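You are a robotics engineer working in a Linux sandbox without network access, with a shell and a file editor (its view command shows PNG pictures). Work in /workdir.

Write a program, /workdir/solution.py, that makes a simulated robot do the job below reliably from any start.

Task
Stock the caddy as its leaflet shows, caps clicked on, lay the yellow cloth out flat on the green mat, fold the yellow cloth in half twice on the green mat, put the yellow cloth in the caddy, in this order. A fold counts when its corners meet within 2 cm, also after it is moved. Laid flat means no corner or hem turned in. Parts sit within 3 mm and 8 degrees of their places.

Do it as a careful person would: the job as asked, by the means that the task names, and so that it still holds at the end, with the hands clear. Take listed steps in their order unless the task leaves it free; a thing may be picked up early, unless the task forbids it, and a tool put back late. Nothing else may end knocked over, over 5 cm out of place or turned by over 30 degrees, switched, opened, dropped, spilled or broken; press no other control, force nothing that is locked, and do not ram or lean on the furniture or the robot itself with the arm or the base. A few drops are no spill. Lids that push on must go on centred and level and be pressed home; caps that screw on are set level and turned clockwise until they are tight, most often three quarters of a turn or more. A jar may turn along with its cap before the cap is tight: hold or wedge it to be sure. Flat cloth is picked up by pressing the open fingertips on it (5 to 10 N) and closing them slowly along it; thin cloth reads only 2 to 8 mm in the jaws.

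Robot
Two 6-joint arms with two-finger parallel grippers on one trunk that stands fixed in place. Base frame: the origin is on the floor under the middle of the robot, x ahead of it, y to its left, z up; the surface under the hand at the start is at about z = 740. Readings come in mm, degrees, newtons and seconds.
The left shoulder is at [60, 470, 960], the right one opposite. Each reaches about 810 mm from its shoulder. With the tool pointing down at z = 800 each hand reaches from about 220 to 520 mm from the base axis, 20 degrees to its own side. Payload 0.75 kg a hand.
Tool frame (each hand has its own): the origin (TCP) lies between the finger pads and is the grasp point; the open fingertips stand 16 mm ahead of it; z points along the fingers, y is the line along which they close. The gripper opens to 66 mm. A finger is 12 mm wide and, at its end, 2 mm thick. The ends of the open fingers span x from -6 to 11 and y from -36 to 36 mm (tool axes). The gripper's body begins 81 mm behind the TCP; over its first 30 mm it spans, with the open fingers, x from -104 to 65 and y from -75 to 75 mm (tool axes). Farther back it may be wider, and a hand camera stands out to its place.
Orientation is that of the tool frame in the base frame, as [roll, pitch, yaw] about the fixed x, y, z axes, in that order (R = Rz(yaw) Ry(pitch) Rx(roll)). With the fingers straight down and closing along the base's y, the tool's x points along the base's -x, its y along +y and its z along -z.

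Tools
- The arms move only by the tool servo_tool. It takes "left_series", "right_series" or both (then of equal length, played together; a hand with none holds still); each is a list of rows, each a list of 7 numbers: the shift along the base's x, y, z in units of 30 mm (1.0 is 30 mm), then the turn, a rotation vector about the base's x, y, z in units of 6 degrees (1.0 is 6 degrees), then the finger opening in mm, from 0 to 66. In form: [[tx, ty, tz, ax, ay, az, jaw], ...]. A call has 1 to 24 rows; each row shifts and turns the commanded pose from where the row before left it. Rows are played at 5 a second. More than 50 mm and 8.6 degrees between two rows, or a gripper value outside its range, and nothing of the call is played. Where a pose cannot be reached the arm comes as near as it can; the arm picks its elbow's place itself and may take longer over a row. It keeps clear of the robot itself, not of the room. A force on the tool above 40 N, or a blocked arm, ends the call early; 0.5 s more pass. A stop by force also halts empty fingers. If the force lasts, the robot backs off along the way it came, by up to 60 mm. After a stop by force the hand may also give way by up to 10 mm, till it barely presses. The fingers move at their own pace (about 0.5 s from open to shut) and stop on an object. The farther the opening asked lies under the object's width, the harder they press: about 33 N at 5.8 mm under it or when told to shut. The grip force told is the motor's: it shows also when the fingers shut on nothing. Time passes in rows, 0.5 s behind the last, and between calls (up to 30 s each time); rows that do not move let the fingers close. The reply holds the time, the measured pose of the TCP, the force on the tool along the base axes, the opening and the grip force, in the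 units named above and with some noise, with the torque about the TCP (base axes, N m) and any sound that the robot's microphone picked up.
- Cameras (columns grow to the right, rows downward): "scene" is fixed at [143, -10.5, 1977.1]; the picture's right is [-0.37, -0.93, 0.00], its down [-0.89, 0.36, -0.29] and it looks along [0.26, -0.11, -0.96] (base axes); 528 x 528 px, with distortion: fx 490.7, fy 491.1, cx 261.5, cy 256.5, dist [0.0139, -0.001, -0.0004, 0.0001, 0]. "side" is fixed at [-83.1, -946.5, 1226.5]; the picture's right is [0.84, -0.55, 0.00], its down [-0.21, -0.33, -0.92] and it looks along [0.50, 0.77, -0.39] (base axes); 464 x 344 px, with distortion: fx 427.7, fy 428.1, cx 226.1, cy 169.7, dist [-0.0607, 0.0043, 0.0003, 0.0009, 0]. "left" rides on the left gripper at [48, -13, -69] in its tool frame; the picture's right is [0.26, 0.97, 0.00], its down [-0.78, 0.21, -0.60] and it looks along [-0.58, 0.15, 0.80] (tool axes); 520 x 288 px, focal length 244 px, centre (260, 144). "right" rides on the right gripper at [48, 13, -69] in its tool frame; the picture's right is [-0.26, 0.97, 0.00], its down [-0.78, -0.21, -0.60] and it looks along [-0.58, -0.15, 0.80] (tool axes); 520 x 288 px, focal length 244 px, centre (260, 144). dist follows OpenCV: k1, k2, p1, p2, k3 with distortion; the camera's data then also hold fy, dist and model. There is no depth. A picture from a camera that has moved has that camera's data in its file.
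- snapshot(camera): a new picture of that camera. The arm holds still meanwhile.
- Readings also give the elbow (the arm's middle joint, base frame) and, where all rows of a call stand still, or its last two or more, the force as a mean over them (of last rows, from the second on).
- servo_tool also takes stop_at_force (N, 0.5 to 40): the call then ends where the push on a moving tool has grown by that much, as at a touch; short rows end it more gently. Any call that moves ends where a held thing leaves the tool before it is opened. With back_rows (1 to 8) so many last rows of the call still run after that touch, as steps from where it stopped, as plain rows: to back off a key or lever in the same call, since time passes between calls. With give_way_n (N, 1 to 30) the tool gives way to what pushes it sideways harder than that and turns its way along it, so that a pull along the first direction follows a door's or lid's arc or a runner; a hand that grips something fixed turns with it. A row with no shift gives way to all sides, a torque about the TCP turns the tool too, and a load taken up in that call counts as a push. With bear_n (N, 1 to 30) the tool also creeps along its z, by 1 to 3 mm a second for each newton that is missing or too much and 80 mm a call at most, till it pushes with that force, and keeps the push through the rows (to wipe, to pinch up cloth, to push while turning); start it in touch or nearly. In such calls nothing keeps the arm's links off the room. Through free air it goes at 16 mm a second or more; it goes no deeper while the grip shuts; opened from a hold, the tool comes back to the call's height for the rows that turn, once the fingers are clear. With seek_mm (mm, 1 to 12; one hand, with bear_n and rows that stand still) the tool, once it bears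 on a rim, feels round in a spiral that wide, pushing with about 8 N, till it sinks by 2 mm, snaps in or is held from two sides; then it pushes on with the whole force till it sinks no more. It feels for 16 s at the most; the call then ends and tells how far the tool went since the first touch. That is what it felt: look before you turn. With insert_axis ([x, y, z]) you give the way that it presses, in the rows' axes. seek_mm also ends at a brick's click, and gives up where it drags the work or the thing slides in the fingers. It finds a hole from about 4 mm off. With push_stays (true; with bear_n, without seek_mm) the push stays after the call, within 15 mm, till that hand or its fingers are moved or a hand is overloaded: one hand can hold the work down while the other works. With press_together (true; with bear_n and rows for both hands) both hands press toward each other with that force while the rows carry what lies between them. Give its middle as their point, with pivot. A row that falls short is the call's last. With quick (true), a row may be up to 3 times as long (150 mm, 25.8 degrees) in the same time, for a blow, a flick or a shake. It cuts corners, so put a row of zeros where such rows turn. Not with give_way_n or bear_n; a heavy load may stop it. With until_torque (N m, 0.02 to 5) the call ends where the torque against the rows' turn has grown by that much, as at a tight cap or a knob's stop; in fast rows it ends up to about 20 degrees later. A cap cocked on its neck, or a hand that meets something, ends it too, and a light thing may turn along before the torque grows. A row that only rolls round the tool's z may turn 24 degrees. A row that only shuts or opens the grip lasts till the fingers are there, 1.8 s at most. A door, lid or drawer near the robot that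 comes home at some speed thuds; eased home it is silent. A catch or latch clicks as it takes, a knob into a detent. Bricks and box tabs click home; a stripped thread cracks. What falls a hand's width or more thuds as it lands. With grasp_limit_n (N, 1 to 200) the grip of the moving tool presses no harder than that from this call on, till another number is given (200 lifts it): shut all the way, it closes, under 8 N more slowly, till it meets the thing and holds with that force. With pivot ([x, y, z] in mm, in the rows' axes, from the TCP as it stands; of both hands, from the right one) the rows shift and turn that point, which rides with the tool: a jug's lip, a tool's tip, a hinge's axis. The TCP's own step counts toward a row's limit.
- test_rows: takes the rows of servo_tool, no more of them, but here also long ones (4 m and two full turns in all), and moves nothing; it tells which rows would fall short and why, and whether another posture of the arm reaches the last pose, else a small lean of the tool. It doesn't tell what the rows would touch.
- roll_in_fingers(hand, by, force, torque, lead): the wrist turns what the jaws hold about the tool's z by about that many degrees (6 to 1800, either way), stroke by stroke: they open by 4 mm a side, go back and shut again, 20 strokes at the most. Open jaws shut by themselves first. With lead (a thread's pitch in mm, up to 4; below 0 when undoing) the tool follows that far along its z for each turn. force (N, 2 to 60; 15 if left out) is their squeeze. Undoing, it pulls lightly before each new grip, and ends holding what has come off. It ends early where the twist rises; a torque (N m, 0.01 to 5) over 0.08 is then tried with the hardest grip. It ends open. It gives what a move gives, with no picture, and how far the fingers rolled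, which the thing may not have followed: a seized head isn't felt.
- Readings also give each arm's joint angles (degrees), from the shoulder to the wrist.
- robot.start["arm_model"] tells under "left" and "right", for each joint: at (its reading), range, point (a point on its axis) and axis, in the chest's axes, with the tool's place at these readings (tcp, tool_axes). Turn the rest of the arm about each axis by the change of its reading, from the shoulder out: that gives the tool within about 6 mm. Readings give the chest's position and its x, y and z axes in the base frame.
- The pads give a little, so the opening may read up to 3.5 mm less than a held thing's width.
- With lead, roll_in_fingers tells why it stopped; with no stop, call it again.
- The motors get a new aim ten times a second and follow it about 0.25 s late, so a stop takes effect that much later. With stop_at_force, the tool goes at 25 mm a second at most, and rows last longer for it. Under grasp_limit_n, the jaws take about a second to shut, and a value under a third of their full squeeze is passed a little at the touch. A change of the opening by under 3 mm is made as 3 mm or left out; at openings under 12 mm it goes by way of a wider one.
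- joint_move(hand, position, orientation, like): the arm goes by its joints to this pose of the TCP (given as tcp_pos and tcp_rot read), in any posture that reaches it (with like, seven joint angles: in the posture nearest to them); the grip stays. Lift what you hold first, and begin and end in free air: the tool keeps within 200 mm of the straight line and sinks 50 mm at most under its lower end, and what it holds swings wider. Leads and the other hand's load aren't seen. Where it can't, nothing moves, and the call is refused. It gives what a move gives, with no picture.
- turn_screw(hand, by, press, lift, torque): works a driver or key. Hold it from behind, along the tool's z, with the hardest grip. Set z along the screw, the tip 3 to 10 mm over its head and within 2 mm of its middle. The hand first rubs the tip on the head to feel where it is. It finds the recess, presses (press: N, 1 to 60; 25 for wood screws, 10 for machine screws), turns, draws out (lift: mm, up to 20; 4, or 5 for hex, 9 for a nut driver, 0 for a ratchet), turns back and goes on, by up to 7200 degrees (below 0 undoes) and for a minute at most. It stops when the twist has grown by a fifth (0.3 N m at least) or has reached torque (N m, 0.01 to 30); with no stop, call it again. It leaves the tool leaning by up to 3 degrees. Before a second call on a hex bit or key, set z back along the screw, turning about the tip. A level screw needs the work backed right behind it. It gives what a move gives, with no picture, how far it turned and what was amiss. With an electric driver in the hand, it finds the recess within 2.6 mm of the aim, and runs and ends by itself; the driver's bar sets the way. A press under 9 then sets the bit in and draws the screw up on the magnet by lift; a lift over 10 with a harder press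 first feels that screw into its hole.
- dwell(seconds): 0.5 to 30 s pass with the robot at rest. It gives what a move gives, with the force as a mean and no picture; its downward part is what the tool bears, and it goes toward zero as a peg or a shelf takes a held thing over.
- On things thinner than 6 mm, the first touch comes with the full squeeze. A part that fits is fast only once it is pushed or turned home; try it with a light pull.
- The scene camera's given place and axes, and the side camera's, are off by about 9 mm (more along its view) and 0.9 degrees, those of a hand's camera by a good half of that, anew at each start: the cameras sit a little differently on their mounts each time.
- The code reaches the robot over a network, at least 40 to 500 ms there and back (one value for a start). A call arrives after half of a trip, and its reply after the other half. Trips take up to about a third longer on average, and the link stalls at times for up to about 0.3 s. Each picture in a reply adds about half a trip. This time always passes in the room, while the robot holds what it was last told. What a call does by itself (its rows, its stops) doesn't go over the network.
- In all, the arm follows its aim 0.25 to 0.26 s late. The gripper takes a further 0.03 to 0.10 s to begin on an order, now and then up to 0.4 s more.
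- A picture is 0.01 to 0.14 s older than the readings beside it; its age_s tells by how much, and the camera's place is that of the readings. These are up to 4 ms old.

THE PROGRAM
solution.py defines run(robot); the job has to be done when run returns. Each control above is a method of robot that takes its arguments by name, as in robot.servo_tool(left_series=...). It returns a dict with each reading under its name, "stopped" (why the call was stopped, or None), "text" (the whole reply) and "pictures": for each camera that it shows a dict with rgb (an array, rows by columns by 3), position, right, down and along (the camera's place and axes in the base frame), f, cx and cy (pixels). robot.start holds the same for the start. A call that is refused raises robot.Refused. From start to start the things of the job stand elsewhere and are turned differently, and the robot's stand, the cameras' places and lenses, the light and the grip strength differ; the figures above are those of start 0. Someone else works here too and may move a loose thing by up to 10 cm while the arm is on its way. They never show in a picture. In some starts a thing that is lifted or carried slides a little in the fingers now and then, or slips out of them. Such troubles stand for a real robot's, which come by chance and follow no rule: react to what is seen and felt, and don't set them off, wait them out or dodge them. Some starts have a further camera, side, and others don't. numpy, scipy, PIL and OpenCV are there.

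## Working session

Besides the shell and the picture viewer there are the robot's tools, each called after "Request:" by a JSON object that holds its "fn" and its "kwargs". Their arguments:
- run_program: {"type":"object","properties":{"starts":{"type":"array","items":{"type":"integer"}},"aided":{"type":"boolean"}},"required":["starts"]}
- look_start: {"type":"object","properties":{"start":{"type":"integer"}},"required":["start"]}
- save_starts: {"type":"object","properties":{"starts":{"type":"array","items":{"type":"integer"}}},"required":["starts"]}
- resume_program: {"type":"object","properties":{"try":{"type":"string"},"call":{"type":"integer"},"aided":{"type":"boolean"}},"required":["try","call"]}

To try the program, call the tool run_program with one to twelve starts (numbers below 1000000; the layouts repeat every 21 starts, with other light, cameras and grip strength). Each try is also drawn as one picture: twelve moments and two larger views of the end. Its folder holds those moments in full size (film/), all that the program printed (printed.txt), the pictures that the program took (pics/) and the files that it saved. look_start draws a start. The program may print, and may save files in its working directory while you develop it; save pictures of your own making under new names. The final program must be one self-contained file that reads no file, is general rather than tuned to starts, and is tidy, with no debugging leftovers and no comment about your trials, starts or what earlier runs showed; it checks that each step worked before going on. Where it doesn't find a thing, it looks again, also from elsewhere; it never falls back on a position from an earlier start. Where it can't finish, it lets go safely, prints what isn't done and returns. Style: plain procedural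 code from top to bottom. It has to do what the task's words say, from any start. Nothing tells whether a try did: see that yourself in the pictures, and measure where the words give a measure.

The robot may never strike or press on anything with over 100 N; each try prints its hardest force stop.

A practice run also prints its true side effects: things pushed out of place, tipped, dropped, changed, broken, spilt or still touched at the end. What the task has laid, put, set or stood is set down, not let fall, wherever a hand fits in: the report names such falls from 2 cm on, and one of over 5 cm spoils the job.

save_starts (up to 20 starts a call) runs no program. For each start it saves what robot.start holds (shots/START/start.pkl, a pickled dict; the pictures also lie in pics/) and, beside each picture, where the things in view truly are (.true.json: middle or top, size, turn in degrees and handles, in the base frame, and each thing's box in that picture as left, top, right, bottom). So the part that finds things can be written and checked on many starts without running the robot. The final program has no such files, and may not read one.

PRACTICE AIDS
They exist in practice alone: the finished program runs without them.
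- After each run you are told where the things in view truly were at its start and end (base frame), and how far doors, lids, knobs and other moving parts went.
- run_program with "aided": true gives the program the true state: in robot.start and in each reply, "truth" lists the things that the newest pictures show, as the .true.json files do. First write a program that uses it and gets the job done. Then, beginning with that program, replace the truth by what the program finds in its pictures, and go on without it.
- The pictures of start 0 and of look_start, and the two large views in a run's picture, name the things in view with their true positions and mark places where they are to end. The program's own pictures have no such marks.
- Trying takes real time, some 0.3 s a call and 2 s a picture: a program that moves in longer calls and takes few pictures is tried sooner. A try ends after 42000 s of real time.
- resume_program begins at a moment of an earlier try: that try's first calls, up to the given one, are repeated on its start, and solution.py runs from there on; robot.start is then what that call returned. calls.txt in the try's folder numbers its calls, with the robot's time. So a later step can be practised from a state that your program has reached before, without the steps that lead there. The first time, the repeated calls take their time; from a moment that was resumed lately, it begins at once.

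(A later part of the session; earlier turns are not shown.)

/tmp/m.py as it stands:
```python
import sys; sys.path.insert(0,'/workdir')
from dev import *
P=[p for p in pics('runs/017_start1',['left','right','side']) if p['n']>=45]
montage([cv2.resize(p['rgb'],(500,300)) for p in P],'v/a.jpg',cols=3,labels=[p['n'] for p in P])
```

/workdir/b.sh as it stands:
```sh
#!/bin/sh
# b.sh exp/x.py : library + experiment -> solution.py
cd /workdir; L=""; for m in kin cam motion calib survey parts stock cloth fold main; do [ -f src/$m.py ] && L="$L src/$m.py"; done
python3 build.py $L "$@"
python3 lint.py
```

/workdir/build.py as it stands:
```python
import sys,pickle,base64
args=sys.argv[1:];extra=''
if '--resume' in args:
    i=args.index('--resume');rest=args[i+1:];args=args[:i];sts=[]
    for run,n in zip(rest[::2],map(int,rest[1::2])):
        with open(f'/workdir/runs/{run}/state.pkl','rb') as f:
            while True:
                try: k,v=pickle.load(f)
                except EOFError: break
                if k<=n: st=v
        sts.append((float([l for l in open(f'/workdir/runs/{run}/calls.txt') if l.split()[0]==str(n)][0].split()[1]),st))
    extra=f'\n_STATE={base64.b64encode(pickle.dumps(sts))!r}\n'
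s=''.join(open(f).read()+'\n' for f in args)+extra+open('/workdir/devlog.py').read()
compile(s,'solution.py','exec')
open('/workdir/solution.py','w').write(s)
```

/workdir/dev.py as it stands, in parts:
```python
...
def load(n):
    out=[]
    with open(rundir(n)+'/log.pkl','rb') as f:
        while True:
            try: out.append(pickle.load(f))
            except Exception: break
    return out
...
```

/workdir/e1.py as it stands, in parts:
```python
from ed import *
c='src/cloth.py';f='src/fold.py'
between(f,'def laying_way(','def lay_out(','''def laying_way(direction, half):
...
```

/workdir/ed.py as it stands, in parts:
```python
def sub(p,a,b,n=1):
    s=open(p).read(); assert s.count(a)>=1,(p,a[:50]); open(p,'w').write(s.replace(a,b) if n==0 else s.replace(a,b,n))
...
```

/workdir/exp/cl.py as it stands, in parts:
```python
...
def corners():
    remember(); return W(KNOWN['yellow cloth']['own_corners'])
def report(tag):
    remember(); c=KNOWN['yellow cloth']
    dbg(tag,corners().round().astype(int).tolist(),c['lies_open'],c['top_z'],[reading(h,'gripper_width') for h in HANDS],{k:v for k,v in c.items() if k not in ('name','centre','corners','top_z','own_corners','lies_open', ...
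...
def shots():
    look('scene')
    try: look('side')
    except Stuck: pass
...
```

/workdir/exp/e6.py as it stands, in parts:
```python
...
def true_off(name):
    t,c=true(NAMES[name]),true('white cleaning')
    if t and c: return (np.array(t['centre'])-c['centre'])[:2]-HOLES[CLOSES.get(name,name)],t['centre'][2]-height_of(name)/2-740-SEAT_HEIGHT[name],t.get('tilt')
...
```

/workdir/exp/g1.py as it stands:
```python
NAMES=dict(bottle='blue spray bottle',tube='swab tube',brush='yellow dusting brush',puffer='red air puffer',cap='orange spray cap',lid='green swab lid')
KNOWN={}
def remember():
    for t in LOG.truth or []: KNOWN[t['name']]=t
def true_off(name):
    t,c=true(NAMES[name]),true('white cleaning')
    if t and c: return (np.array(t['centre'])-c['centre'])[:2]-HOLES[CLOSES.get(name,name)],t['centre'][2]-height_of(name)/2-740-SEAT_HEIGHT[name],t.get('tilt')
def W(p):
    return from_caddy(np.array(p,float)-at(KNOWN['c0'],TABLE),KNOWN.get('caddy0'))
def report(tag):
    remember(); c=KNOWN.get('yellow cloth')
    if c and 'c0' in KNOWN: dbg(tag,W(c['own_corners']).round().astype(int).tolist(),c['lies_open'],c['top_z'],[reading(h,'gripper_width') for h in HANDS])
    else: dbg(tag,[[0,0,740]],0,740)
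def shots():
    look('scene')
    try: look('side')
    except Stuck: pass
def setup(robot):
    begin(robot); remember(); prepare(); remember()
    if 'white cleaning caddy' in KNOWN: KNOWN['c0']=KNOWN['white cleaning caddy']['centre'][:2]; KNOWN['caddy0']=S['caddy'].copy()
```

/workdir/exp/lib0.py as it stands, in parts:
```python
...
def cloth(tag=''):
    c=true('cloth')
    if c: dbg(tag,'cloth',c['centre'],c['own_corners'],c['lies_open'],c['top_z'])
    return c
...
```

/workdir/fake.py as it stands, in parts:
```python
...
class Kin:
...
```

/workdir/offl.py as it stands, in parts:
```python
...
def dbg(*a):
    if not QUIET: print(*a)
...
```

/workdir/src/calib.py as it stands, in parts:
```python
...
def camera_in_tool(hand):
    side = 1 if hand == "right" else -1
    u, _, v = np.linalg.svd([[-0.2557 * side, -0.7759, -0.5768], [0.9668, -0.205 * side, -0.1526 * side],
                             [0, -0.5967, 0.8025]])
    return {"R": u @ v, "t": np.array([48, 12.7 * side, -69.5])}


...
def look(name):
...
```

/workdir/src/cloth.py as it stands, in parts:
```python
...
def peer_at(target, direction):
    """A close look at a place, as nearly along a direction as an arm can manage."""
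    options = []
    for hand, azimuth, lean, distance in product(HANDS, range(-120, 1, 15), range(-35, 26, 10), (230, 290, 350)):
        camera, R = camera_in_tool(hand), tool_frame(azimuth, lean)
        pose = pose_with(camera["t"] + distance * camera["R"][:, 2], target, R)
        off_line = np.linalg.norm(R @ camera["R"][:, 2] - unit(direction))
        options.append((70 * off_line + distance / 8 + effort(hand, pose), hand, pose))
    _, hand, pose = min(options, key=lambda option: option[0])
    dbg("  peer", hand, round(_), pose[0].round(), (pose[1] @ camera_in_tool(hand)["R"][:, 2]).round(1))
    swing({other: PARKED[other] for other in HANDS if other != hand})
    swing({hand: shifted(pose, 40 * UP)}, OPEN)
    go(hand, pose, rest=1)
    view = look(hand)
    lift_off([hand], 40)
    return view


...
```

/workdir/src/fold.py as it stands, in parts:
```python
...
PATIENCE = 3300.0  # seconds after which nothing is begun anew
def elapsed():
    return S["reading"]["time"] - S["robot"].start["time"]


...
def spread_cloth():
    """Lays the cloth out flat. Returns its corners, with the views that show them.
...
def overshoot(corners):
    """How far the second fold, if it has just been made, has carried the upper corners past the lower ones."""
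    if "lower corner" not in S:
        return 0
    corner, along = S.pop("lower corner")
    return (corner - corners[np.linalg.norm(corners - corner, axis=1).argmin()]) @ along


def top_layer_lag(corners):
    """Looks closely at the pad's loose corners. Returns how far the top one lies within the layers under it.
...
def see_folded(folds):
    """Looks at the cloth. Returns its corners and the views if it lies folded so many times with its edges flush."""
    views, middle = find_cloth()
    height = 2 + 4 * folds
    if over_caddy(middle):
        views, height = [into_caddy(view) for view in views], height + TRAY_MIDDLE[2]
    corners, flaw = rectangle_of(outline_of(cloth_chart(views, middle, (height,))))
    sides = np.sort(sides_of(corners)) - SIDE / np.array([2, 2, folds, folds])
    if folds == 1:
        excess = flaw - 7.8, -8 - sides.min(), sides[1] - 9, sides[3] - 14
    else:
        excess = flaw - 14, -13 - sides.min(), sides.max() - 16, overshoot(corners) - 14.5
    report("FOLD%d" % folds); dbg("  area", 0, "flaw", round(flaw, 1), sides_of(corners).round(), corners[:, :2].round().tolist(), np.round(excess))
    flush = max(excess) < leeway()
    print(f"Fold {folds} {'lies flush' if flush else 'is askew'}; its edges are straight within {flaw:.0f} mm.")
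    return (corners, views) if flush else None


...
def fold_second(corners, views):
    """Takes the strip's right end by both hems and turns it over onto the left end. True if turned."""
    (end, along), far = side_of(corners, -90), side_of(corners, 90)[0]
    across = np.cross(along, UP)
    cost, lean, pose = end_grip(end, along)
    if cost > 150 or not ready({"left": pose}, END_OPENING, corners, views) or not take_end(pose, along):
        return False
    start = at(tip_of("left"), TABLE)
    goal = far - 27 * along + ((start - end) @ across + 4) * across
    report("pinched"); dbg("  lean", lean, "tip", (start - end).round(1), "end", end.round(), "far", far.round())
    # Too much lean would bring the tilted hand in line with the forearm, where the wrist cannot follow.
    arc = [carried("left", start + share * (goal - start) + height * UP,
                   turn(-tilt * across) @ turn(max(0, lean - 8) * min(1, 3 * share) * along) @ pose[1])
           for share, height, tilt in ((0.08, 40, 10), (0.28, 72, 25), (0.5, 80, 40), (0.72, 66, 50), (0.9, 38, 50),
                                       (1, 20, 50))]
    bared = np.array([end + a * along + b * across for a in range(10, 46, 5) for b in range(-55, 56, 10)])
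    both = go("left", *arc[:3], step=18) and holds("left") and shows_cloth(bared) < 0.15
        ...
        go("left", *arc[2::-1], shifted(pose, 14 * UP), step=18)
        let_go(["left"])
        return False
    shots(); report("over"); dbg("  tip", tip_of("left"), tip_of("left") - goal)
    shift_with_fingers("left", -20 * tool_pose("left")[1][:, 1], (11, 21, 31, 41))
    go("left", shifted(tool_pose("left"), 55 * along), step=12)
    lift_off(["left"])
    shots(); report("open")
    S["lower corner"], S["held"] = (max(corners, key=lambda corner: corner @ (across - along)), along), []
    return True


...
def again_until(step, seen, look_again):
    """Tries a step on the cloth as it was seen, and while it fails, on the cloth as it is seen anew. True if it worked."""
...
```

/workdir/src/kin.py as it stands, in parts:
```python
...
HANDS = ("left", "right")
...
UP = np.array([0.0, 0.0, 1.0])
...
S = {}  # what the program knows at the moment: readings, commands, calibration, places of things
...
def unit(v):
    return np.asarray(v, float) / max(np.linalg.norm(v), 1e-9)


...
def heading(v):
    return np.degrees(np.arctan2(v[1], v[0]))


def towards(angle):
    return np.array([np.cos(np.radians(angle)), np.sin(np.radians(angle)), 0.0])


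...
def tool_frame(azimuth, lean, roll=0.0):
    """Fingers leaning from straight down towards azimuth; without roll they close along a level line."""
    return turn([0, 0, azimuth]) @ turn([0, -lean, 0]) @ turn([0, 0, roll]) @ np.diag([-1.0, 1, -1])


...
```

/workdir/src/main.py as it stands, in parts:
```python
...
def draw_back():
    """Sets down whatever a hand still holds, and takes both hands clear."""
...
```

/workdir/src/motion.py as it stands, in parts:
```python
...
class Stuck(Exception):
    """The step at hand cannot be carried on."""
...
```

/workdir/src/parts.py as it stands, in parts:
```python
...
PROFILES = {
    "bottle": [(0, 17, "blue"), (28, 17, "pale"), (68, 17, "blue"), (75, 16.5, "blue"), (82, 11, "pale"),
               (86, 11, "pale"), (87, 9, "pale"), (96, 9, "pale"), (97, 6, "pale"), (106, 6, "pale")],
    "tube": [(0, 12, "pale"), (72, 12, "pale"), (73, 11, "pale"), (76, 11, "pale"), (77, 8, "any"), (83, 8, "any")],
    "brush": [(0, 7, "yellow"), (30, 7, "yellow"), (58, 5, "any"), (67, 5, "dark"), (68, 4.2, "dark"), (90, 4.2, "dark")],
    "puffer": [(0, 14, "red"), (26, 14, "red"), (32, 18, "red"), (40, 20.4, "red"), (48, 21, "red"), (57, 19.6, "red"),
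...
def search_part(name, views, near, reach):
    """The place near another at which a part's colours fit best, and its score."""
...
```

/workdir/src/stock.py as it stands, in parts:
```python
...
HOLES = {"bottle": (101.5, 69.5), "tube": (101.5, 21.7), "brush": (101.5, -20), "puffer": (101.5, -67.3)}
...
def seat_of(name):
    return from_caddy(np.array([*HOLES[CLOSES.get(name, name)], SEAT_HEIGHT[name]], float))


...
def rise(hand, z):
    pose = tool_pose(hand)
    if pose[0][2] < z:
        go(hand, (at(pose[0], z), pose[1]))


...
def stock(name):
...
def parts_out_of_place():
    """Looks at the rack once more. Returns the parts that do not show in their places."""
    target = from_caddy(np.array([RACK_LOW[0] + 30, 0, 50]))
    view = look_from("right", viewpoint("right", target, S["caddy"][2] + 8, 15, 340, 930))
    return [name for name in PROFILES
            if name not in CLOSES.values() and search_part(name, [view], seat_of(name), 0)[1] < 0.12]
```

```bash
cd /workdir && grep -n "CADDY_HIGH\b.*=\|TRAY_MIDDLE.*=\|TRAY_HALF.*=\|^HOLES\|DIVIDER" src/*.py | head; cat src/survey.py; grep -n "def clearance" -A32 src/*.py; grep -n "def parts_out_of_place" -A25 src/*.py; cat t88.py; cat ed.py
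```

```text
src/calib.py:32:CADDY_LOW, CADDY_HIGH = np.array([-133.0, -100, 0]), np.array([133.0, 100, 28])
src/calib.py:34:TRAY_MIDDLE, TRAY_HALF = np.array([-29.0, 0, 4]), np.array([101.0, 97])
src/stock.py:4:HOLES = {"bottle": (101.5, 69.5), "tube": (101.5, 21.7), "brush": (101.5, -20), "puffer": (101.5, -67.3)}

# ---------------------------------------------------------------- looking round

PARKED = {"left": (np.array([375.0, 430, 1010]), tool_frame(-15, 0)),
          "right": (np.array([375.0, -480, 1010]), tool_frame(0, 0))}
# Views of the caddy: azimuth from the line from the shoulder, lean, distance, and the point looked at (caddy's x).
CALIBRATION_VIEWS = {"right": [(-20, 0, 440, 0), (-55, 0, 400, 0), (-25, 15, 300, 80), (10, 20, 320, 70),
                               (30, 0, 360, 20), (-5, -20, 380, 0)],
                     "left": [(0, 8, 450, 0), (-30, 15, 420, 0), (-8, 28, 390, 20), (9, 12, 420, 40)]}


def hidden_share(hand, pose, eye):
    """How much of the place of work an arm in this pose hides from an eye."""
    joints = [*chain(hand, joints_at(hand, pose))[1][1:4], pose[0]]
    arm = np.vstack([np.linspace(a, b, 8) for a, b in zip(joints, joints[1:])]) - eye
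    places = np.vstack([grid(np.linspace(370, 660, 8), np.linspace(-400, -120, 8), TABLE),
                        grid(np.linspace(280, 600, 6), np.linspace(-110, 230, 6), TABLE)])
    rays = np.array([unit(place - eye) for place in places])
    return (np.linalg.norm(np.cross(arm[:, None], rays), axis=2).min(0) < 65).mean()


def plan_aside(eye):
    """Poses out of the scene camera's way for those arms that are in it when parked."""
    aside = {}
    for hand, side in LEFTWARD.items():
        poses = [(at(SHOULDER[hand] + radius * towards(side * by), z), tool_frame(side * by, 0))
                 for by, radius, z in product((0, 35, 70), (315, 230), (1010, 1130))]
        shares = [hidden_share(hand, pose, eye) + 0.004 * i for i, pose in enumerate(poses)]
        if min(shares) < hidden_share(hand, PARKED[hand], eye) - 0.06:
            aside[hand] = poses[np.argmin(shares)]
    dbg("aside", aside)
    return aside


def overview():
    """The scene camera's view with the arms out of its way. They end parked."""
    swing(PARKED, OPEN)
    swing(S["aside"])
    view = look("scene")
    swing({hand: PARKED[hand] for hand in S["aside"]})
    return view


def radial(hand, point):
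    return heading(point[:2] - SHOULDER[hand][:2])


def viewpoint(hand, target, azimuth, lean, distance, lowest=905.0):
    """A reachable pose from which the hand's camera has `target` between the fingers."""
    camera = camera_in_tool(hand)
    for _ in range(30):
        pose = pose_with(camera["t"] + distance * camera["R"][:, 2], target, tool_frame(azimuth, lean))
        wrist_bend = joints_at(hand, pose)[4]
        if pose[0][2] < lowest:
            distance += 12
        elif np.linalg.norm(pose[0] - HAND_LENGTH * pose[1][:, 2] - SHOULDER[hand]) > 575 or wrist_bend > 119:
            lean, distance = lean + 2, distance + 4
        elif (pose[0][0] < 270 or not reachable(hand, pose)) and wrist_bend < 113:
            lean -= 3
        else:
            break
    return pose


def look_from(hand, pose):
    swing({hand: pose}, OPEN)
    return look(hand)


def calibrate(hand, unsure):
    """Calibrates an arm on the caddy, whose place is unsure by so many mm. Returns the views, and how many fit well."""
    views, S["model"][hand] = [], np.zeros(15)
    for azimuth, lean, distance, x in CALIBRATION_VIEWS[hand]:
        target = from_caddy(np.array([x, 0.0, 10.0]))
        views.append(look_from(hand, viewpoint(hand, target, radial(hand, target) + azimuth, lean, distance)))
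        if unsure and len(views) == 1:
            first_sight(views[0], S["caddy"], unsure)
    return calibrate_from(hand, views, unsure > 0)
src/stock.py:39:def clearance(points, but=None):
src/stock.py-40-    """The least distance from these points to the caddy, its leaflet and the parts."""
src/stock.py-41-    local = to_caddy(points)
src/stock.py-42-    gaps = [np.max(np.abs(local) - CADDY_HIGH, 1), S["leaflet"] + 0.3 * local[:, 2] - points[:, 0]]
src/stock.py-43-    for name, foot in [*S["feet"].items(), *((name, seat_of(name)) for name in S["seated"])]:
src/stock.py-44-        if name not in (but, CLOSES.get(but)):
src/stock.py-45-            heights, radii, _ = zip(*PROFILES[name])
src/stock.py-46-            z = points[:, 2] - foot[2]
src/stock.py-47-            radius = BRUSH_HALF_WIDTH if name == "brush" else np.interp(z, heights, radii)
src/stock.py-48-            gaps.append(np.maximum(np.linalg.norm((points - foot)[:, :2], axis=1) - radius, z - heights[-1]))
src/stock.py-49-    return np.min(gaps)
src/stock.py-50-
src/stock.py-51-
src/stock.py-52-def strain(hand, pose):
src/stock.py-53-    """How awkward a pose is for an arm: 0 when easy, over 100 when out of the question."""
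src/stock.py-54-    q, span = joints_at(hand, pose), wrist_span(hand, pose)
src/stock.py-55-    return (200 * (not within_limits(hand, q) or span > 594) + max(0, span - 560) / 4 + max(0, 30 - abs(q[4]))
src/stock.py-56-            + max(0, abs(q[3]) - 40) / 4 + max(0, abs(q[5]) - 110) / 4)
src/stock.py-57-
src/stock.py-58-
src/stock.py-59-def would_reach(hand, poses):
src/stock.py-60-    last, rows = tool_pose(hand), []
src/stock.py-61-    for pose in poses:
src/stock.py-62-        rows.append([*((pose[0] - last[0]) / 30).tolist(), *(turn_vector(pose[1] @ last[1].T) / 6).tolist(), OPEN])
src/stock.py-63-        last = pose
src/stock.py-64-    return not any("fall short" in key for key in call("test_rows", **{hand + "_series": rows}))
src/stock.py-65-
src/stock.py-66-
src/stock.py-67-def grip_pose(name, foot, azimuth, lean):
src/stock.py-68-    return pose_with(PAD, foot + GRIP_HEIGHT[name] * UP, tool_frame(azimuth, lean))
src/stock.py-69-
src/stock.py-70-
src/stock.py-71-def grip_cost(name, foot, azimuth, lean, opening, rise):
src/stock.py:513:def parts_out_of_place():
src/stock.py-514-    """Looks at the rack once more. Returns the parts that do not show in their places."""
src/stock.py-515-    target = from_caddy(np.array([RACK_LOW[0] + 30, 0, 50]))
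src/stock.py-516-    view = look_from("right", viewpoint("right", target, S["caddy"][2] + 8, 15, 340, 930))
src/stock.py-517-    return [name for name in PROFILES
src/stock.py-518-            if name not in CLOSES.values() and search_part(name, [view], seat_of(name), 0)[1] < 0.12]
from fake import *
stage('runs/054_start83',306)
t=time.time();views,middle=find_cloth();print(middle,time.time()-t)
chart=cloth_chart(views,middle,FLAT);corners=rectangle_of(outline_of(chart))[0]
offl.has_moved=lambda *a:False
for over in (0,1,0):
    print(lift_and_lay(views,middle,chart,False,bool(over)),S['held'])
print(lift_and_lay(views,middle,chart,True,False),S['held'])
stage('runs/054_start83',363)
seen=see_folded(2);print(seen and seen[0]); offl.leeway=lambda:99; seen=see_folded(2)
S['robot'].w=2.5;print(scoop(*seen));S['robot'].w=4.5;print(put_in_caddy(*seen))
stage('runs/054_start83',398);offl.leeway=lambda:99; seen=see_folded(2);t=time.time();print(top_layer_lag(seen[0]),time.time()-t)
take_out_of_caddy(seen[0].mean(0),0); draw_back()
def sub(p,a,b,n=1):
    s=open(p).read(); assert s.count(a)>=1,(p,a[:50]); open(p,'w').write(s.replace(a,b) if n==0 else s.replace(a,b,n))
def between(p,a,b,new):
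    s=open(p).read(); i=s.index(a); j=s.index(b,i) if b else len(s); open(p,'w').write(s[:i]+new+s[j:])
```

```bash
cd /workdir && cat src/cam.py src/kin.py | head -190; sed -n 1,60p src/calib.py
```

```text
# ---------------------------------------------------------------- cameras and outlines

def project(view, points):
    """Pixels (column, row) of points; those behind the camera go far off the picture."""
    c = (points - view["t"]) @ view["R"]
    depth = c[..., 2:]
    xy = np.where(depth > 5, c[..., :2] / np.maximum(depth, 5), 50.0)
    r2 = np.minimum((xy**2).sum(-1, keepdims=True), 1.5)
    return xy * (1 + view["k"][0] * r2 + view["k"][1] * r2**2) * view["f"] + view["centre"]


def sample(image, pixels, outside=0.0, order=1):
    return ndimage.map_coordinates(image, [pixels[..., 1], pixels[..., 0]], order=order, cval=outside)


def raw_view(name, picture):
    """A picture with its camera as the robot reports it."""
    u, _, v = np.linalg.svd(np.array([picture["right"], picture["down"], picture["along"]], float).T)
    return {"name": name, "rgb": picture["rgb"], "R": u @ v, "t": np.array(picture["position"], float),
            "f": np.array([picture["f"], picture.get("fy", picture["f"])], float),
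            "centre": np.array([picture["cx"], picture["cy"]]) - 0.5, "k": list(picture.get("dist", [0, 0]))[:2],
            "free": np.ones(picture["rgb"].shape[:2], np.float32)}


def nudged(view, x):
    """The view with its camera turned (x[:3]) and shifted (x[3:6]) in its own axes."""
    return dict(view, R=view["R"] @ turn(x[:3]), t=view["t"] + view["R"] @ x[3:6])


def line_samples(a, b, outward, step):
    """Rows of (point, tangent, outward direction) along a straight edge."""
    count = max(2, int(np.linalg.norm(b - a) / step))
    points = a + ((np.arange(count) + 0.5) / count)[:, None] * (b - a)
    return np.c_[points, np.tile(np.r_[unit(b - a), outward], (count, 1))]


def box_outline(low, high, eye, step):
    """Samples of those edges of an upright box that form its outline seen from `eye`."""
    ends, out = np.array([low, high], float), []
    for along in range(3):
        i, j = (along + 1) % 3, (along + 2) % 3
        for si in (0, 1):
            for sj in (0, 1):
                if ((eye[i] > ends[si, i]) == si) == ((eye[j] > ends[sj, j]) == sj):
                    continue
                a, outward = ends[0].copy(), np.zeros(3)
                a[i], a[j] = ends[si, i], ends[sj, j]
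                outward[i], outward[j] = 2 * si - 1, 2 * sj - 1
                b = a.copy()
                b[along] = ends[1, along]
                out.append(line_samples(a, b, outward, step))
    return np.vstack(out)


def find_edges(view, image, samples, radius, least):
    """Searches across each sample for the place where `image` rises outwards.

    Returns the pixels found, the outline's normals and which samples found an edge."""
    points = samples[:, :3]
    start = project(view, points)
    along = project(view, points + 0.5 * samples[:, 3:6]) - start
    along /= np.maximum(np.linalg.norm(along, axis=1, keepdims=True), 1e-9)
    normal = along[:, ::-1] * [1, -1]
    normal *= np.sign(((project(view, points + 0.5 * samples[:, 6:9]) - start) * normal).sum(1))[:, None]
    steps = np.arange(-radius - 1, radius + 1.01, 0.5)
    line = start[:, None] + steps[:, None] * normal[:, None]
    profile = sum(sample(image, line + k * along[:, None], np.nan) for k in (-1, 0, 1)) / 3
    free = sample(view["free"], line, order=0)
    rise = np.nan_to_num(profile[:, 2:] - profile[:, :-2]) * free[:, 1:-1]
    steps = steps[1:-1]
    row = np.arange(len(points))
    best = np.clip((rise * np.exp(-0.7 * (steps / radius)**2)).argmax(1), 1, len(steps) - 2)
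    before, peak, after = rise[row, best - 1], rise[row, best], rise[row, best + 1]
    offset = steps[best] + 0.5 * np.clip(0.5 * (before - after) / np.minimum(before - 2 * peak + after, -1e-6), -1, 1)
    found = (peak > least) & (free[:, len(steps) // 2 + 1] > 0) & (peak >= before) & (peak >= after)
    return start + offset[:, None] * normal, normal, found


def edge_errors(view, points, pixels, normals):
    return ((project(view, points) - pixels) * normals).sum(1)

from itertools import product

import numpy as np
import cv2
from scipy import ndimage
from scipy.optimize import least_squares
from scipy.spatial.distance import cdist
from scipy.spatial.transform import Rotation

# Lengths are in mm and angles in degrees. A pose is a pair (position, rotation matrix).

HANDS = ("left", "right")
LEFTWARD = {"left": 1, "right": -1}
TABLE = 740.0
UP = np.array([0.0, 0.0, 1.0])
SHOULDER = {"left": np.array([60.0, 470.0, 960.0]), "right": np.array([60.0, -470.0, 960.0])}
UPPER_ARM = np.array([59.55, 0.0, 300.0])
FOREARM = 300.0
HAND_LENGTH = 199.7
FLANGE_TO_TOOL = np.array([[0.0, 0, 1], [0, 1, 0], [-1, 0, 0]])
JOINT_LOW = np.array([-170, -100, 20, -170, -100, -170])
JOINT_HIGH = np.array([170, 67, 172, 170, 122, 170])
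OPEN = 66.0
TIP = 16.0

S = {}  # what the program knows at the moment: readings, commands, calibration, places of things


# ---------------------------------------------------------------- geometry and kinematics

def unit(v):
    return np.asarray(v, float) / max(np.linalg.norm(v), 1e-9)


def wrap(angle):
    return (angle + 180.0) % 360.0 - 180.0


def heading(v):
    return np.degrees(np.arctan2(v[1], v[0]))


def towards(angle):
    return np.array([np.cos(np.radians(angle)), np.sin(np.radians(angle)), 0.0])


def at(xy, z):
    return np.array([xy[0], xy[1], z], float)


def turn(vector):
    return cv2.Rodrigues(np.radians(np.asarray(vector, float)))[0]


def turn_vector(R):
    return Rotation.from_matrix(R).as_rotvec(degrees=True)


def tool_frame(azimuth, lean, roll=0.0):
    """Fingers leaning from straight down towards azimuth; without roll they close along a level line."""
    return turn([0, 0, azimuth]) @ turn([0, -lean, 0]) @ turn([0, 0, roll]) @ np.diag([-1.0, 1, -1])


def chain(hand, q):
    """Axes of the six joints, a point on each, and the tool's pose."""
    R = turn([0, 0, q[0]])
    axes = [UP, R[:, 1], R[:, 1]]
    elbow = SHOULDER[hand] + R @ turn([0, q[1], 0]) @ UPPER_ARM
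    R = R @ turn([0, q[1] + q[2] - 90, 0])
    wrist = elbow + FOREARM * R[:, 0]
    axes.append(R[:, 0])
    R = R @ turn([q[3], 0, 0])
    axes.append(R[:, 1])
    R = R @ turn([0, q[4], 0]) @ turn([q[5], 0, 0])
    axes.append(R[:, 0])
    points = [SHOULDER[hand], SHOULDER[hand], elbow, wrist, wrist, wrist]
    return np.array(axes), np.array(points), (wrist + HAND_LENGTH * R[:, 0], R @ FLANGE_TO_TOOL)


def joints_for(hand, pose, near=None):
    """Joint angles for a pose, elbow up, with the wrist turned nearest to `near`."""
    p, R = pose
    d = p - HAND_LENGTH * R[:, 2] - SHOULDER[hand]
    upper, span = np.linalg.norm(UPPER_ARM), np.linalg.norm(d)
    rise = np.degrees(np.arctan2(d[2], np.hypot(d[0], d[1])))
    at_shoulder = np.degrees(np.arccos(np.clip((upper**2 + span**2 - FOREARM**2) / (2 * upper * span), -1, 1)))
    at_wrist = np.degrees(np.arccos(np.clip((FOREARM**2 + span**2 - upper**2) / (2 * FOREARM * span), -1, 1)))
    q0 = heading(d)
    q1 = np.degrees(np.arctan2(UPPER_ARM[2], UPPER_ARM[0])) - rise - at_shoulder
    q2 = at_wrist - rise + 90 - q1
    M = (turn([0, 0, q0]) @ turn([0, at_wrist - rise, 0])).T @ R @ FLANGE_TO_TOOL.T
    q3, q5 = np.degrees([np.arctan2(M[1, 0], -M[2, 0]), np.arctan2(M[0, 1], M[0, 2])])
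    q4 = np.degrees(np.arccos(np.clip(M[0, 0], -1, 1)))
    options = [np.array([q0, q1, q2, q3, q4, q5]), np.array([q0, q1, q2, q3 + 180, -q4, q5 + 180])]
    if near is None:
        options[1][3:] = wrap(options[1][3:])
        return min(options, key=lambda q: abs(q[3]))
    return min((near + wrap(q - near) for q in options), key=lambda q: np.abs(q - near).sum())


def within_limits(hand, q):
    read = q - S["model"][hand][:6]
    return bool(np.all(read >= JOINT_LOW) and np.all(read <= JOINT_HIGH))


def blend(a, b, s):
    return a[0] + s * (b[0] - a[0]), turn(s * turn_vector(b[1] @ a[1].T)) @ a[1]
# ---------------------------------------------------------------- colours

def hue_sat_val(view):
    """Hue in degrees, saturation and brightness, with the camera's colour cast taken out once it is known."""
    if "hsv" not in view:
        rgb = view["rgb"].astype(np.float32) * S["gain"].get(view["name"], np.ones(3)).astype(np.float32) / 255
        view["hsv"] = cv2.split(cv2.cvtColor(cv2.GaussianBlur(rgb, (0, 0), 0.7), cv2.COLOR_RGB2HSV))
    return view["hsv"]


def ramp(value, low, high):
    return np.clip((value - low) / (high - low), 0, 1)


def hue_near(hue, middle, width, soft=4.0):
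    return ramp(width - np.abs(wrap(hue - middle)), -soft, soft)


def mat_colour(view):
    hue, sat, val = hue_sat_val(view)
    return hue_near(hue, 152, 35) * ramp(sat, 0.15, 0.25) * ramp(val, 0.1, 0.16)


def mat_brightness(view):
    on_mat = mat_colour(view) > 0.9
    return float(np.median(hue_sat_val(view)[2][on_mat])) if on_mat.sum() > 200 else 0.4


# ---------------------------------------------------------------- the caddy, and calibration on it

# In the caddy's own frame: origin under its middle, x towards the rack.
CADDY_LOW, CADDY_HIGH = np.array([-133.0, -100, 0]), np.array([133.0, 100, 28])
RACK_LOW, RACK_HIGH = np.array([72.0, -97, 4]), np.array([130.0, 97, 26])
TRAY_MIDDLE, TRAY_HALF = np.array([-29.0, 0, 4]), np.array([101.0, 97])
MODEL_SPREAD = np.array([1.2, 0.8, 0.8, 2.5, 2.5, 2.5, 14, 5, 3, 0.4, 0.4, 0.4, 4, 4, 7])


def from_caddy(points, caddy=None):
    x, y, yaw = S["caddy"] if caddy is None else caddy
    return points @ turn([0, 0, yaw]).T + [x, y, TABLE]


def to_caddy(points, caddy=None):
    x, y, yaw = S["caddy"] if caddy is None else caddy
    return (points - [x, y, TABLE]) @ turn([0, 0, yaw])


def camera_in_tool(hand):
    side = 1 if hand == "right" else -1
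    u, _, v = np.linalg.svd([[-0.2557 * side, -0.7759, -0.5768], [0.9668, -0.205 * side, -0.1526 * side],
                             [0, -0.5967, 0.8025]])
    return {"R": u @ v, "t": np.array([48, 12.7 * side, -69.5])}


def finger_outline(opening):
    """Samples of the fingertips' edges that the hand's own camera sees, in the tool's frame."""
    out = []
    for side in (-1, 1):
        y = opening / 2
        far, near = np.array([0.1, side * (y + 0.35), 16]), np.array([10.0, side * (y + 0.55), 16.4])
```

```bash
cd /workdir && cp -r src src_pre067 && python3 - <<'E'
from ed import *
sub('src/cloth.py','''product(HANDS, range(-120, 1, 15), range(-35, 26, 10), (230, 290, 350)):
        camera, R = camera_in_tool(hand), tool_frame(azimuth, lean)''','''product(HANDS, range(-45, 61, 15), range(-35, 36, 7), (200, 240, 290, 350)):
        camera, R = camera_in_tool(hand), tool_frame(heading(direction) + azimuth, lean)''')
sub('src/fold.py','for hand, azimuth','for hand, azimuth') if False else None
sub('src/fold.py','return (corner - corners[np.linalg.norm(corners - corner, axis=1).argmin()]) @ along','return (corners[np.linalg.norm(corners - corner, axis=1).argmin()] - corner) @ along')
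sub('src/fold.py','corner @ (across - along)), along), []','corner @ (across + along)), along), []')
sub('src/fold.py','overshoot(corners) - 14.5','overshoot(corners) - 12.5')
sub('src/fold.py','goal = far - 27 * along','goal = far - 29.5 * along')
E
grep -n "along, far\|across = np.cross" src/fold.py; cat > exp/g4.py <<'E'
def closeups(seen, where, names):
    c=cornerat(seen[0],45); dirs=dict(A=[0,-1,-2],B=[0,-1,-1],C=[1,0,-0.55],D=[1,1,-0.8],E=[0.01,0,-1])
    for n in names:
        peer_at(c+12*UP-np.array([15,15,0.]),dirs[n]); report('VIEW_%s_%s'%(where,n)); dbg('  corners',seen[0].round(1).tolist())
def cornerat(c,az): return max(c,key=lambda k:k@towards(az))
def run(robot):
    global PATIENCE
    setup(robot)
    for name in PROFILES:
        try: stock(name)
        except Stuck as e: print(e)
        dbg("DONE", name, true_off(name))
    rise("right", 930); print('stocked',S['seated'])
    real=globals()['find_cloth']
    def bounded():
        if elapsed()>1620: raise Stuck('time')
        return real()
    globals()['find_cloth']=bounded
    try:
        while True:
            if again_until(fold_first, spread_cloth(), spread_cloth) and again_until(fold_second, see_folded(1), lambda: see_folded(1)):
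                seen=see_folded(2)
                if seen:
                    closeups(seen,'mat','BC')
                    if again_until(put_in_caddy, seen, lambda: see_folded(2)):
                        globals()['find_cloth']=real
                        seen=see_folded(2)
                        globals()['find_cloth']=bounded
                        if seen:
                            dbg('LAG',top_layer_lag(seen[0])); report('VIEW_caddy_A'); dbg('  corners',seen[0].round(1).tolist())
                            closeups(seen,'caddy','BECD')
                            print('astray',parts_out_of_place())
                        if elapsed()>1200: break
            if elapsed()>1400: break
    except Stuck as e: print(e)
    print('astray',parts_out_of_place(),[round(float(search_part(n,[look('right')],seat_of(n),0)[1]),2) for n in HOLES])
    draw_back(); shots(); report('END')
E
cat fake.py | head -60; cat offl.py | head -30
```

```text
407:    across = np.cross(along, UP)
428:    across = np.cross(along, UP)
# kinematic stand-in for smoke tests: poses follow rows, pictures come from a stored run
from offl import *
import offl,time
class Kin:
    Refused=RuntimeError
    def __init__(s,rep,pics_): s.rep=dict(rep); s.pics=pics_; s.q={h:np.delete(rep[h+'_joint angles'],2)*np.array([m,1,1,m,1,m]) for h,m in(('left',-1),('right',1))}; s.w=4.0
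    def servo_tool(s,**kw):
        for h,m in (('left',-1),('right',1)):
            if h+'_series' not in kw: continue
            assert 1<=len(kw[h+'_series'])<=24
            p,R=chain(h,s.q[h])[2]
            for r in kw[h+'_series']:
                r=np.array(r); assert np.isfinite(r).all() and 0<=r[6]<=66,r
                p=p+30*r[:3];R=turn(6*r[3:6])@R; s.q[h]=joints_for(h,(p,R),s.q[h])
            s.rep[h+'_joint angles']=np.insert(s.q[h]*np.array([m,1,1,m,1,m]),2,0); s.rep[h+'_tcp_pos']=chain(h,s.q[h])[2][0]; s.rep[h+'_gripper_width']=max(r[6],s.w)
        s.rep['stopped']=None; return dict(s.rep)
    def snapshot(s,camera): return {'pictures':{camera:s.pics[camera]}}
    def test_rows(s,**k): return {}
def stage(run,n):
    L=load(run)
    with open(run+'/state.pkl','rb') as f:
        while True:
            try: k,v=pickle.load(f)
            except EOFError: break
            if k<=n: st=v
    rep=[r for i,_,_,r in L if i<=n and 'time' in r][-1]; P={}
    for i,_,_,r in L:
        if i<=n: P.update(r.get('pictures') or {})
    S.clear();S.update(st[0]);S.update(robot=Kin(rep,P),reading=rep,fingers=dict.fromkeys(HANDS),until=1e9,leeway=0);S.setdefault('held',[]);S.setdefault('aside',{});S['robot'].start={'time':0}
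offl.report=lambda t:print(t); offl.shots=lambda:0; offl.QUIET=False; offl.true_off=lambda n:None
class LOG: t=0
offl.LOG=LOG
# offline helpers: load the source modules without a robot
from dev import *
import os
def dbg(*a):
    if not QUIET: print(*a)
QUIET=True
for m in ('kin','cam','motion','calib','survey','parts','stock','cloth','fold','main'):
    if os.path.exists(f'/workdir/src/{m}.py'): exec(open(f'/workdir/src/{m}.py').read())
class FakeRobot:
    Refused=RuntimeError
    def __init__(s,start): s.start=start
    def snapshot(s,camera): return {'pictures':{camera:s.pic}}
def view_of(p):
    S['reading']=p['read'];S['robot'].pic=p
    v=look(p['cam']);v['n']=p['n'];v['truth']=p.get('truth');return v
def fresh(run):
    L=load(run);begin(FakeRobot(L[0][3]));return L
def dots(im,px,c=(255,0,255),r=1):
    for u in np.reshape(px,(-1,2)):
        if abs(u).max()<2000: cv2.circle(im,(int(u[0]*16),int(u[1]*16)),int(r*16),c,-1,cv2.LINE_AA,4)
    return im
def views_of(run,cams=None,a=0,b=1e9):
    L=fresh(run);st=[]
    with open(run+'/state.pkl','rb') as f:
        while True:
            try: st.append(pickle.load(f))
            except EOFError: break
    rb=S['robot'];S.update(st[-1][1][0]);S['robot']=rb;S.setdefault('aside',{})
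    return [view_of(p) for p in pics(run,cams) if a<=p['n']<=b and p['read'] is not None],st[-1][1][1]
```

```bash
cd /workdir && ls runs/062_start93 shots | head -30 && cat > t120.py <<'E'
from fake import *
def stage2(run,n):
    with open(run+'/state.pkl','rb') as f:
        while True:
            try: k,v=pickle.load(f)
            except EOFError: break
            if k<=n: st=v
    rep=st[0]['reading']; import glob
    P=pickle.load(open(sorted(glob.glob('shots/*/start.pkl'))[0],'rb'))['pictures']
    S.clear();S.update(st[0]);S.update(robot=Kin(rep,P),reading=rep,fingers=dict.fromkeys(HANDS));S.setdefault('held',[]);S.setdefault('aside',{});S['robot'].start={'time':0}
for run,n,c in (('runs/062_start93',689,[550,-204,740.]),('runs/062_start101',1303,[554,-211,740.]),('runs/062_start93',651,[423,271,740.])):
  try: stage2(run,n)
  except Exception as e: print(e); break
  print(S['caddy'])
  for k,d in dict(A=[0,-1,-2],B=[0,-1,-1],C=[1,0,-0.55],D=[1,1,-0.8],E=[0.01,0,-1]).items():
    t=time.time(); print(k,unit(d),end=' '); v=peer_at(np.array(c)+12*UP-[15,15,0],d); print('      %.1fs'%(time.time()-t))
E
python3 t120.py
```

```text
runs/062_start93:
calls.txt
dbg.txt
film.png
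printed.txt
solution.py
state.pkl

shots:
0
1
10
11
12
13
14
15
16
17
18
19
2
3
4
5
6
7
8
9
900000
[ 497.51 -257.75    0.  ]
A [ 0.   -0.45 -0.89]   peer right 31 [ 541. -173.  857.] [-0.1 -0.4 -0.9]
      0.2s
B [ 0.   -0.71 -0.71]   peer right 36 [ 532. -139.  834.] [ 0.  -0.7 -0.7]
      0.2s
C [ 0.88  0.   -0.48]   peer right 36 [ 438. -227.  813.] [ 0.8  0.1 -0.5]
      0.2s
D [ 0.62  0.62 -0.49]   peer right 31 [ 472. -293.  813.] [ 0.5  0.6 -0.5]
      0.2s
E [ 0.01  0.   -1.  ]   peer right 46 [ 536. -195.  864.] [-0.  -0.2 -1. ]
      0.2s
[ 498.22 -262.46   -0.38]
A [ 0.   -0.45 -0.89]   peer right 31 [ 533. -180.  857.] [ 0.1 -0.4 -0.9]
      0.2s
B [ 0.   -0.71 -0.71]   peer right 35 [ 536. -146.  834.] [ 0.  -0.7 -0.7]
      0.2s
C [ 0.88  0.   -0.48]   peer right 36 [ 442. -234.  813.] [ 0.8  0.1 -0.5]
      0.2s
D [ 0.62  0.62 -0.49]   peer right 31 [ 476. -300.  813.] [ 0.5  0.6 -0.5]
      0.2s
E [ 0.01  0.   -1.  ]   peer right 46 [ 540. -202.  864.] [-0.  -0.2 -1. ]
      0.2s
[ 497.51 -257.75    0.  ]
A [ 0.   -0.45 -0.89]   peer left 29 [405. 314. 851.] [ 0.  -0.5 -0.9]
      0.2s
B [ 0.   -0.71 -0.71]   peer left 28 [411. 336. 834.] [-0.  -0.7 -0.7]
      0.2s
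C [ 0.88  0.   -0.48]   peer left 39 [312. 238. 813.] [ 0.8  0.2 -0.5]
      0.2s
D [ 0.62  0.62 -0.49]   peer left 31 [334. 193. 813.] [ 0.6  0.5 -0.5]
      0.2s
E [ 0.01  0.   -1.  ]   peer left 35 [393. 246. 865.] [ 0.1  0.1 -1. ]
      0.2s
```

```bash
cd /workdir && python3 - <<'E'
from ed import *
sub('exp/g4.py',"        peer_at(c+12*UP","        rise('right' if where=='caddy' else 'left',915); peer_at(c+12*UP")
E
grep -n "^def rise" -A8 src/*.py; ./b.sh exp/g1.py exp/g4.py
```

```text
src/stock.py:124:def rise(hand, z):
src/stock.py-125-    pose = tool_pose(hand)
src/stock.py-126-    if pose[0][2] < z:
src/stock.py-127-        go(hand, (at(pose[0], z), pose[1]))
src/stock.py-128-
src/stock.py-129-
src/stock.py-130-def descend(hand, pose, stages):
src/stock.py-131-    """Comes down on a pose in stages, each of which puts right what the last one missed."""
src/stock.py-132-    for height in stages:
undefined _STATE in restore
duplicates []
```

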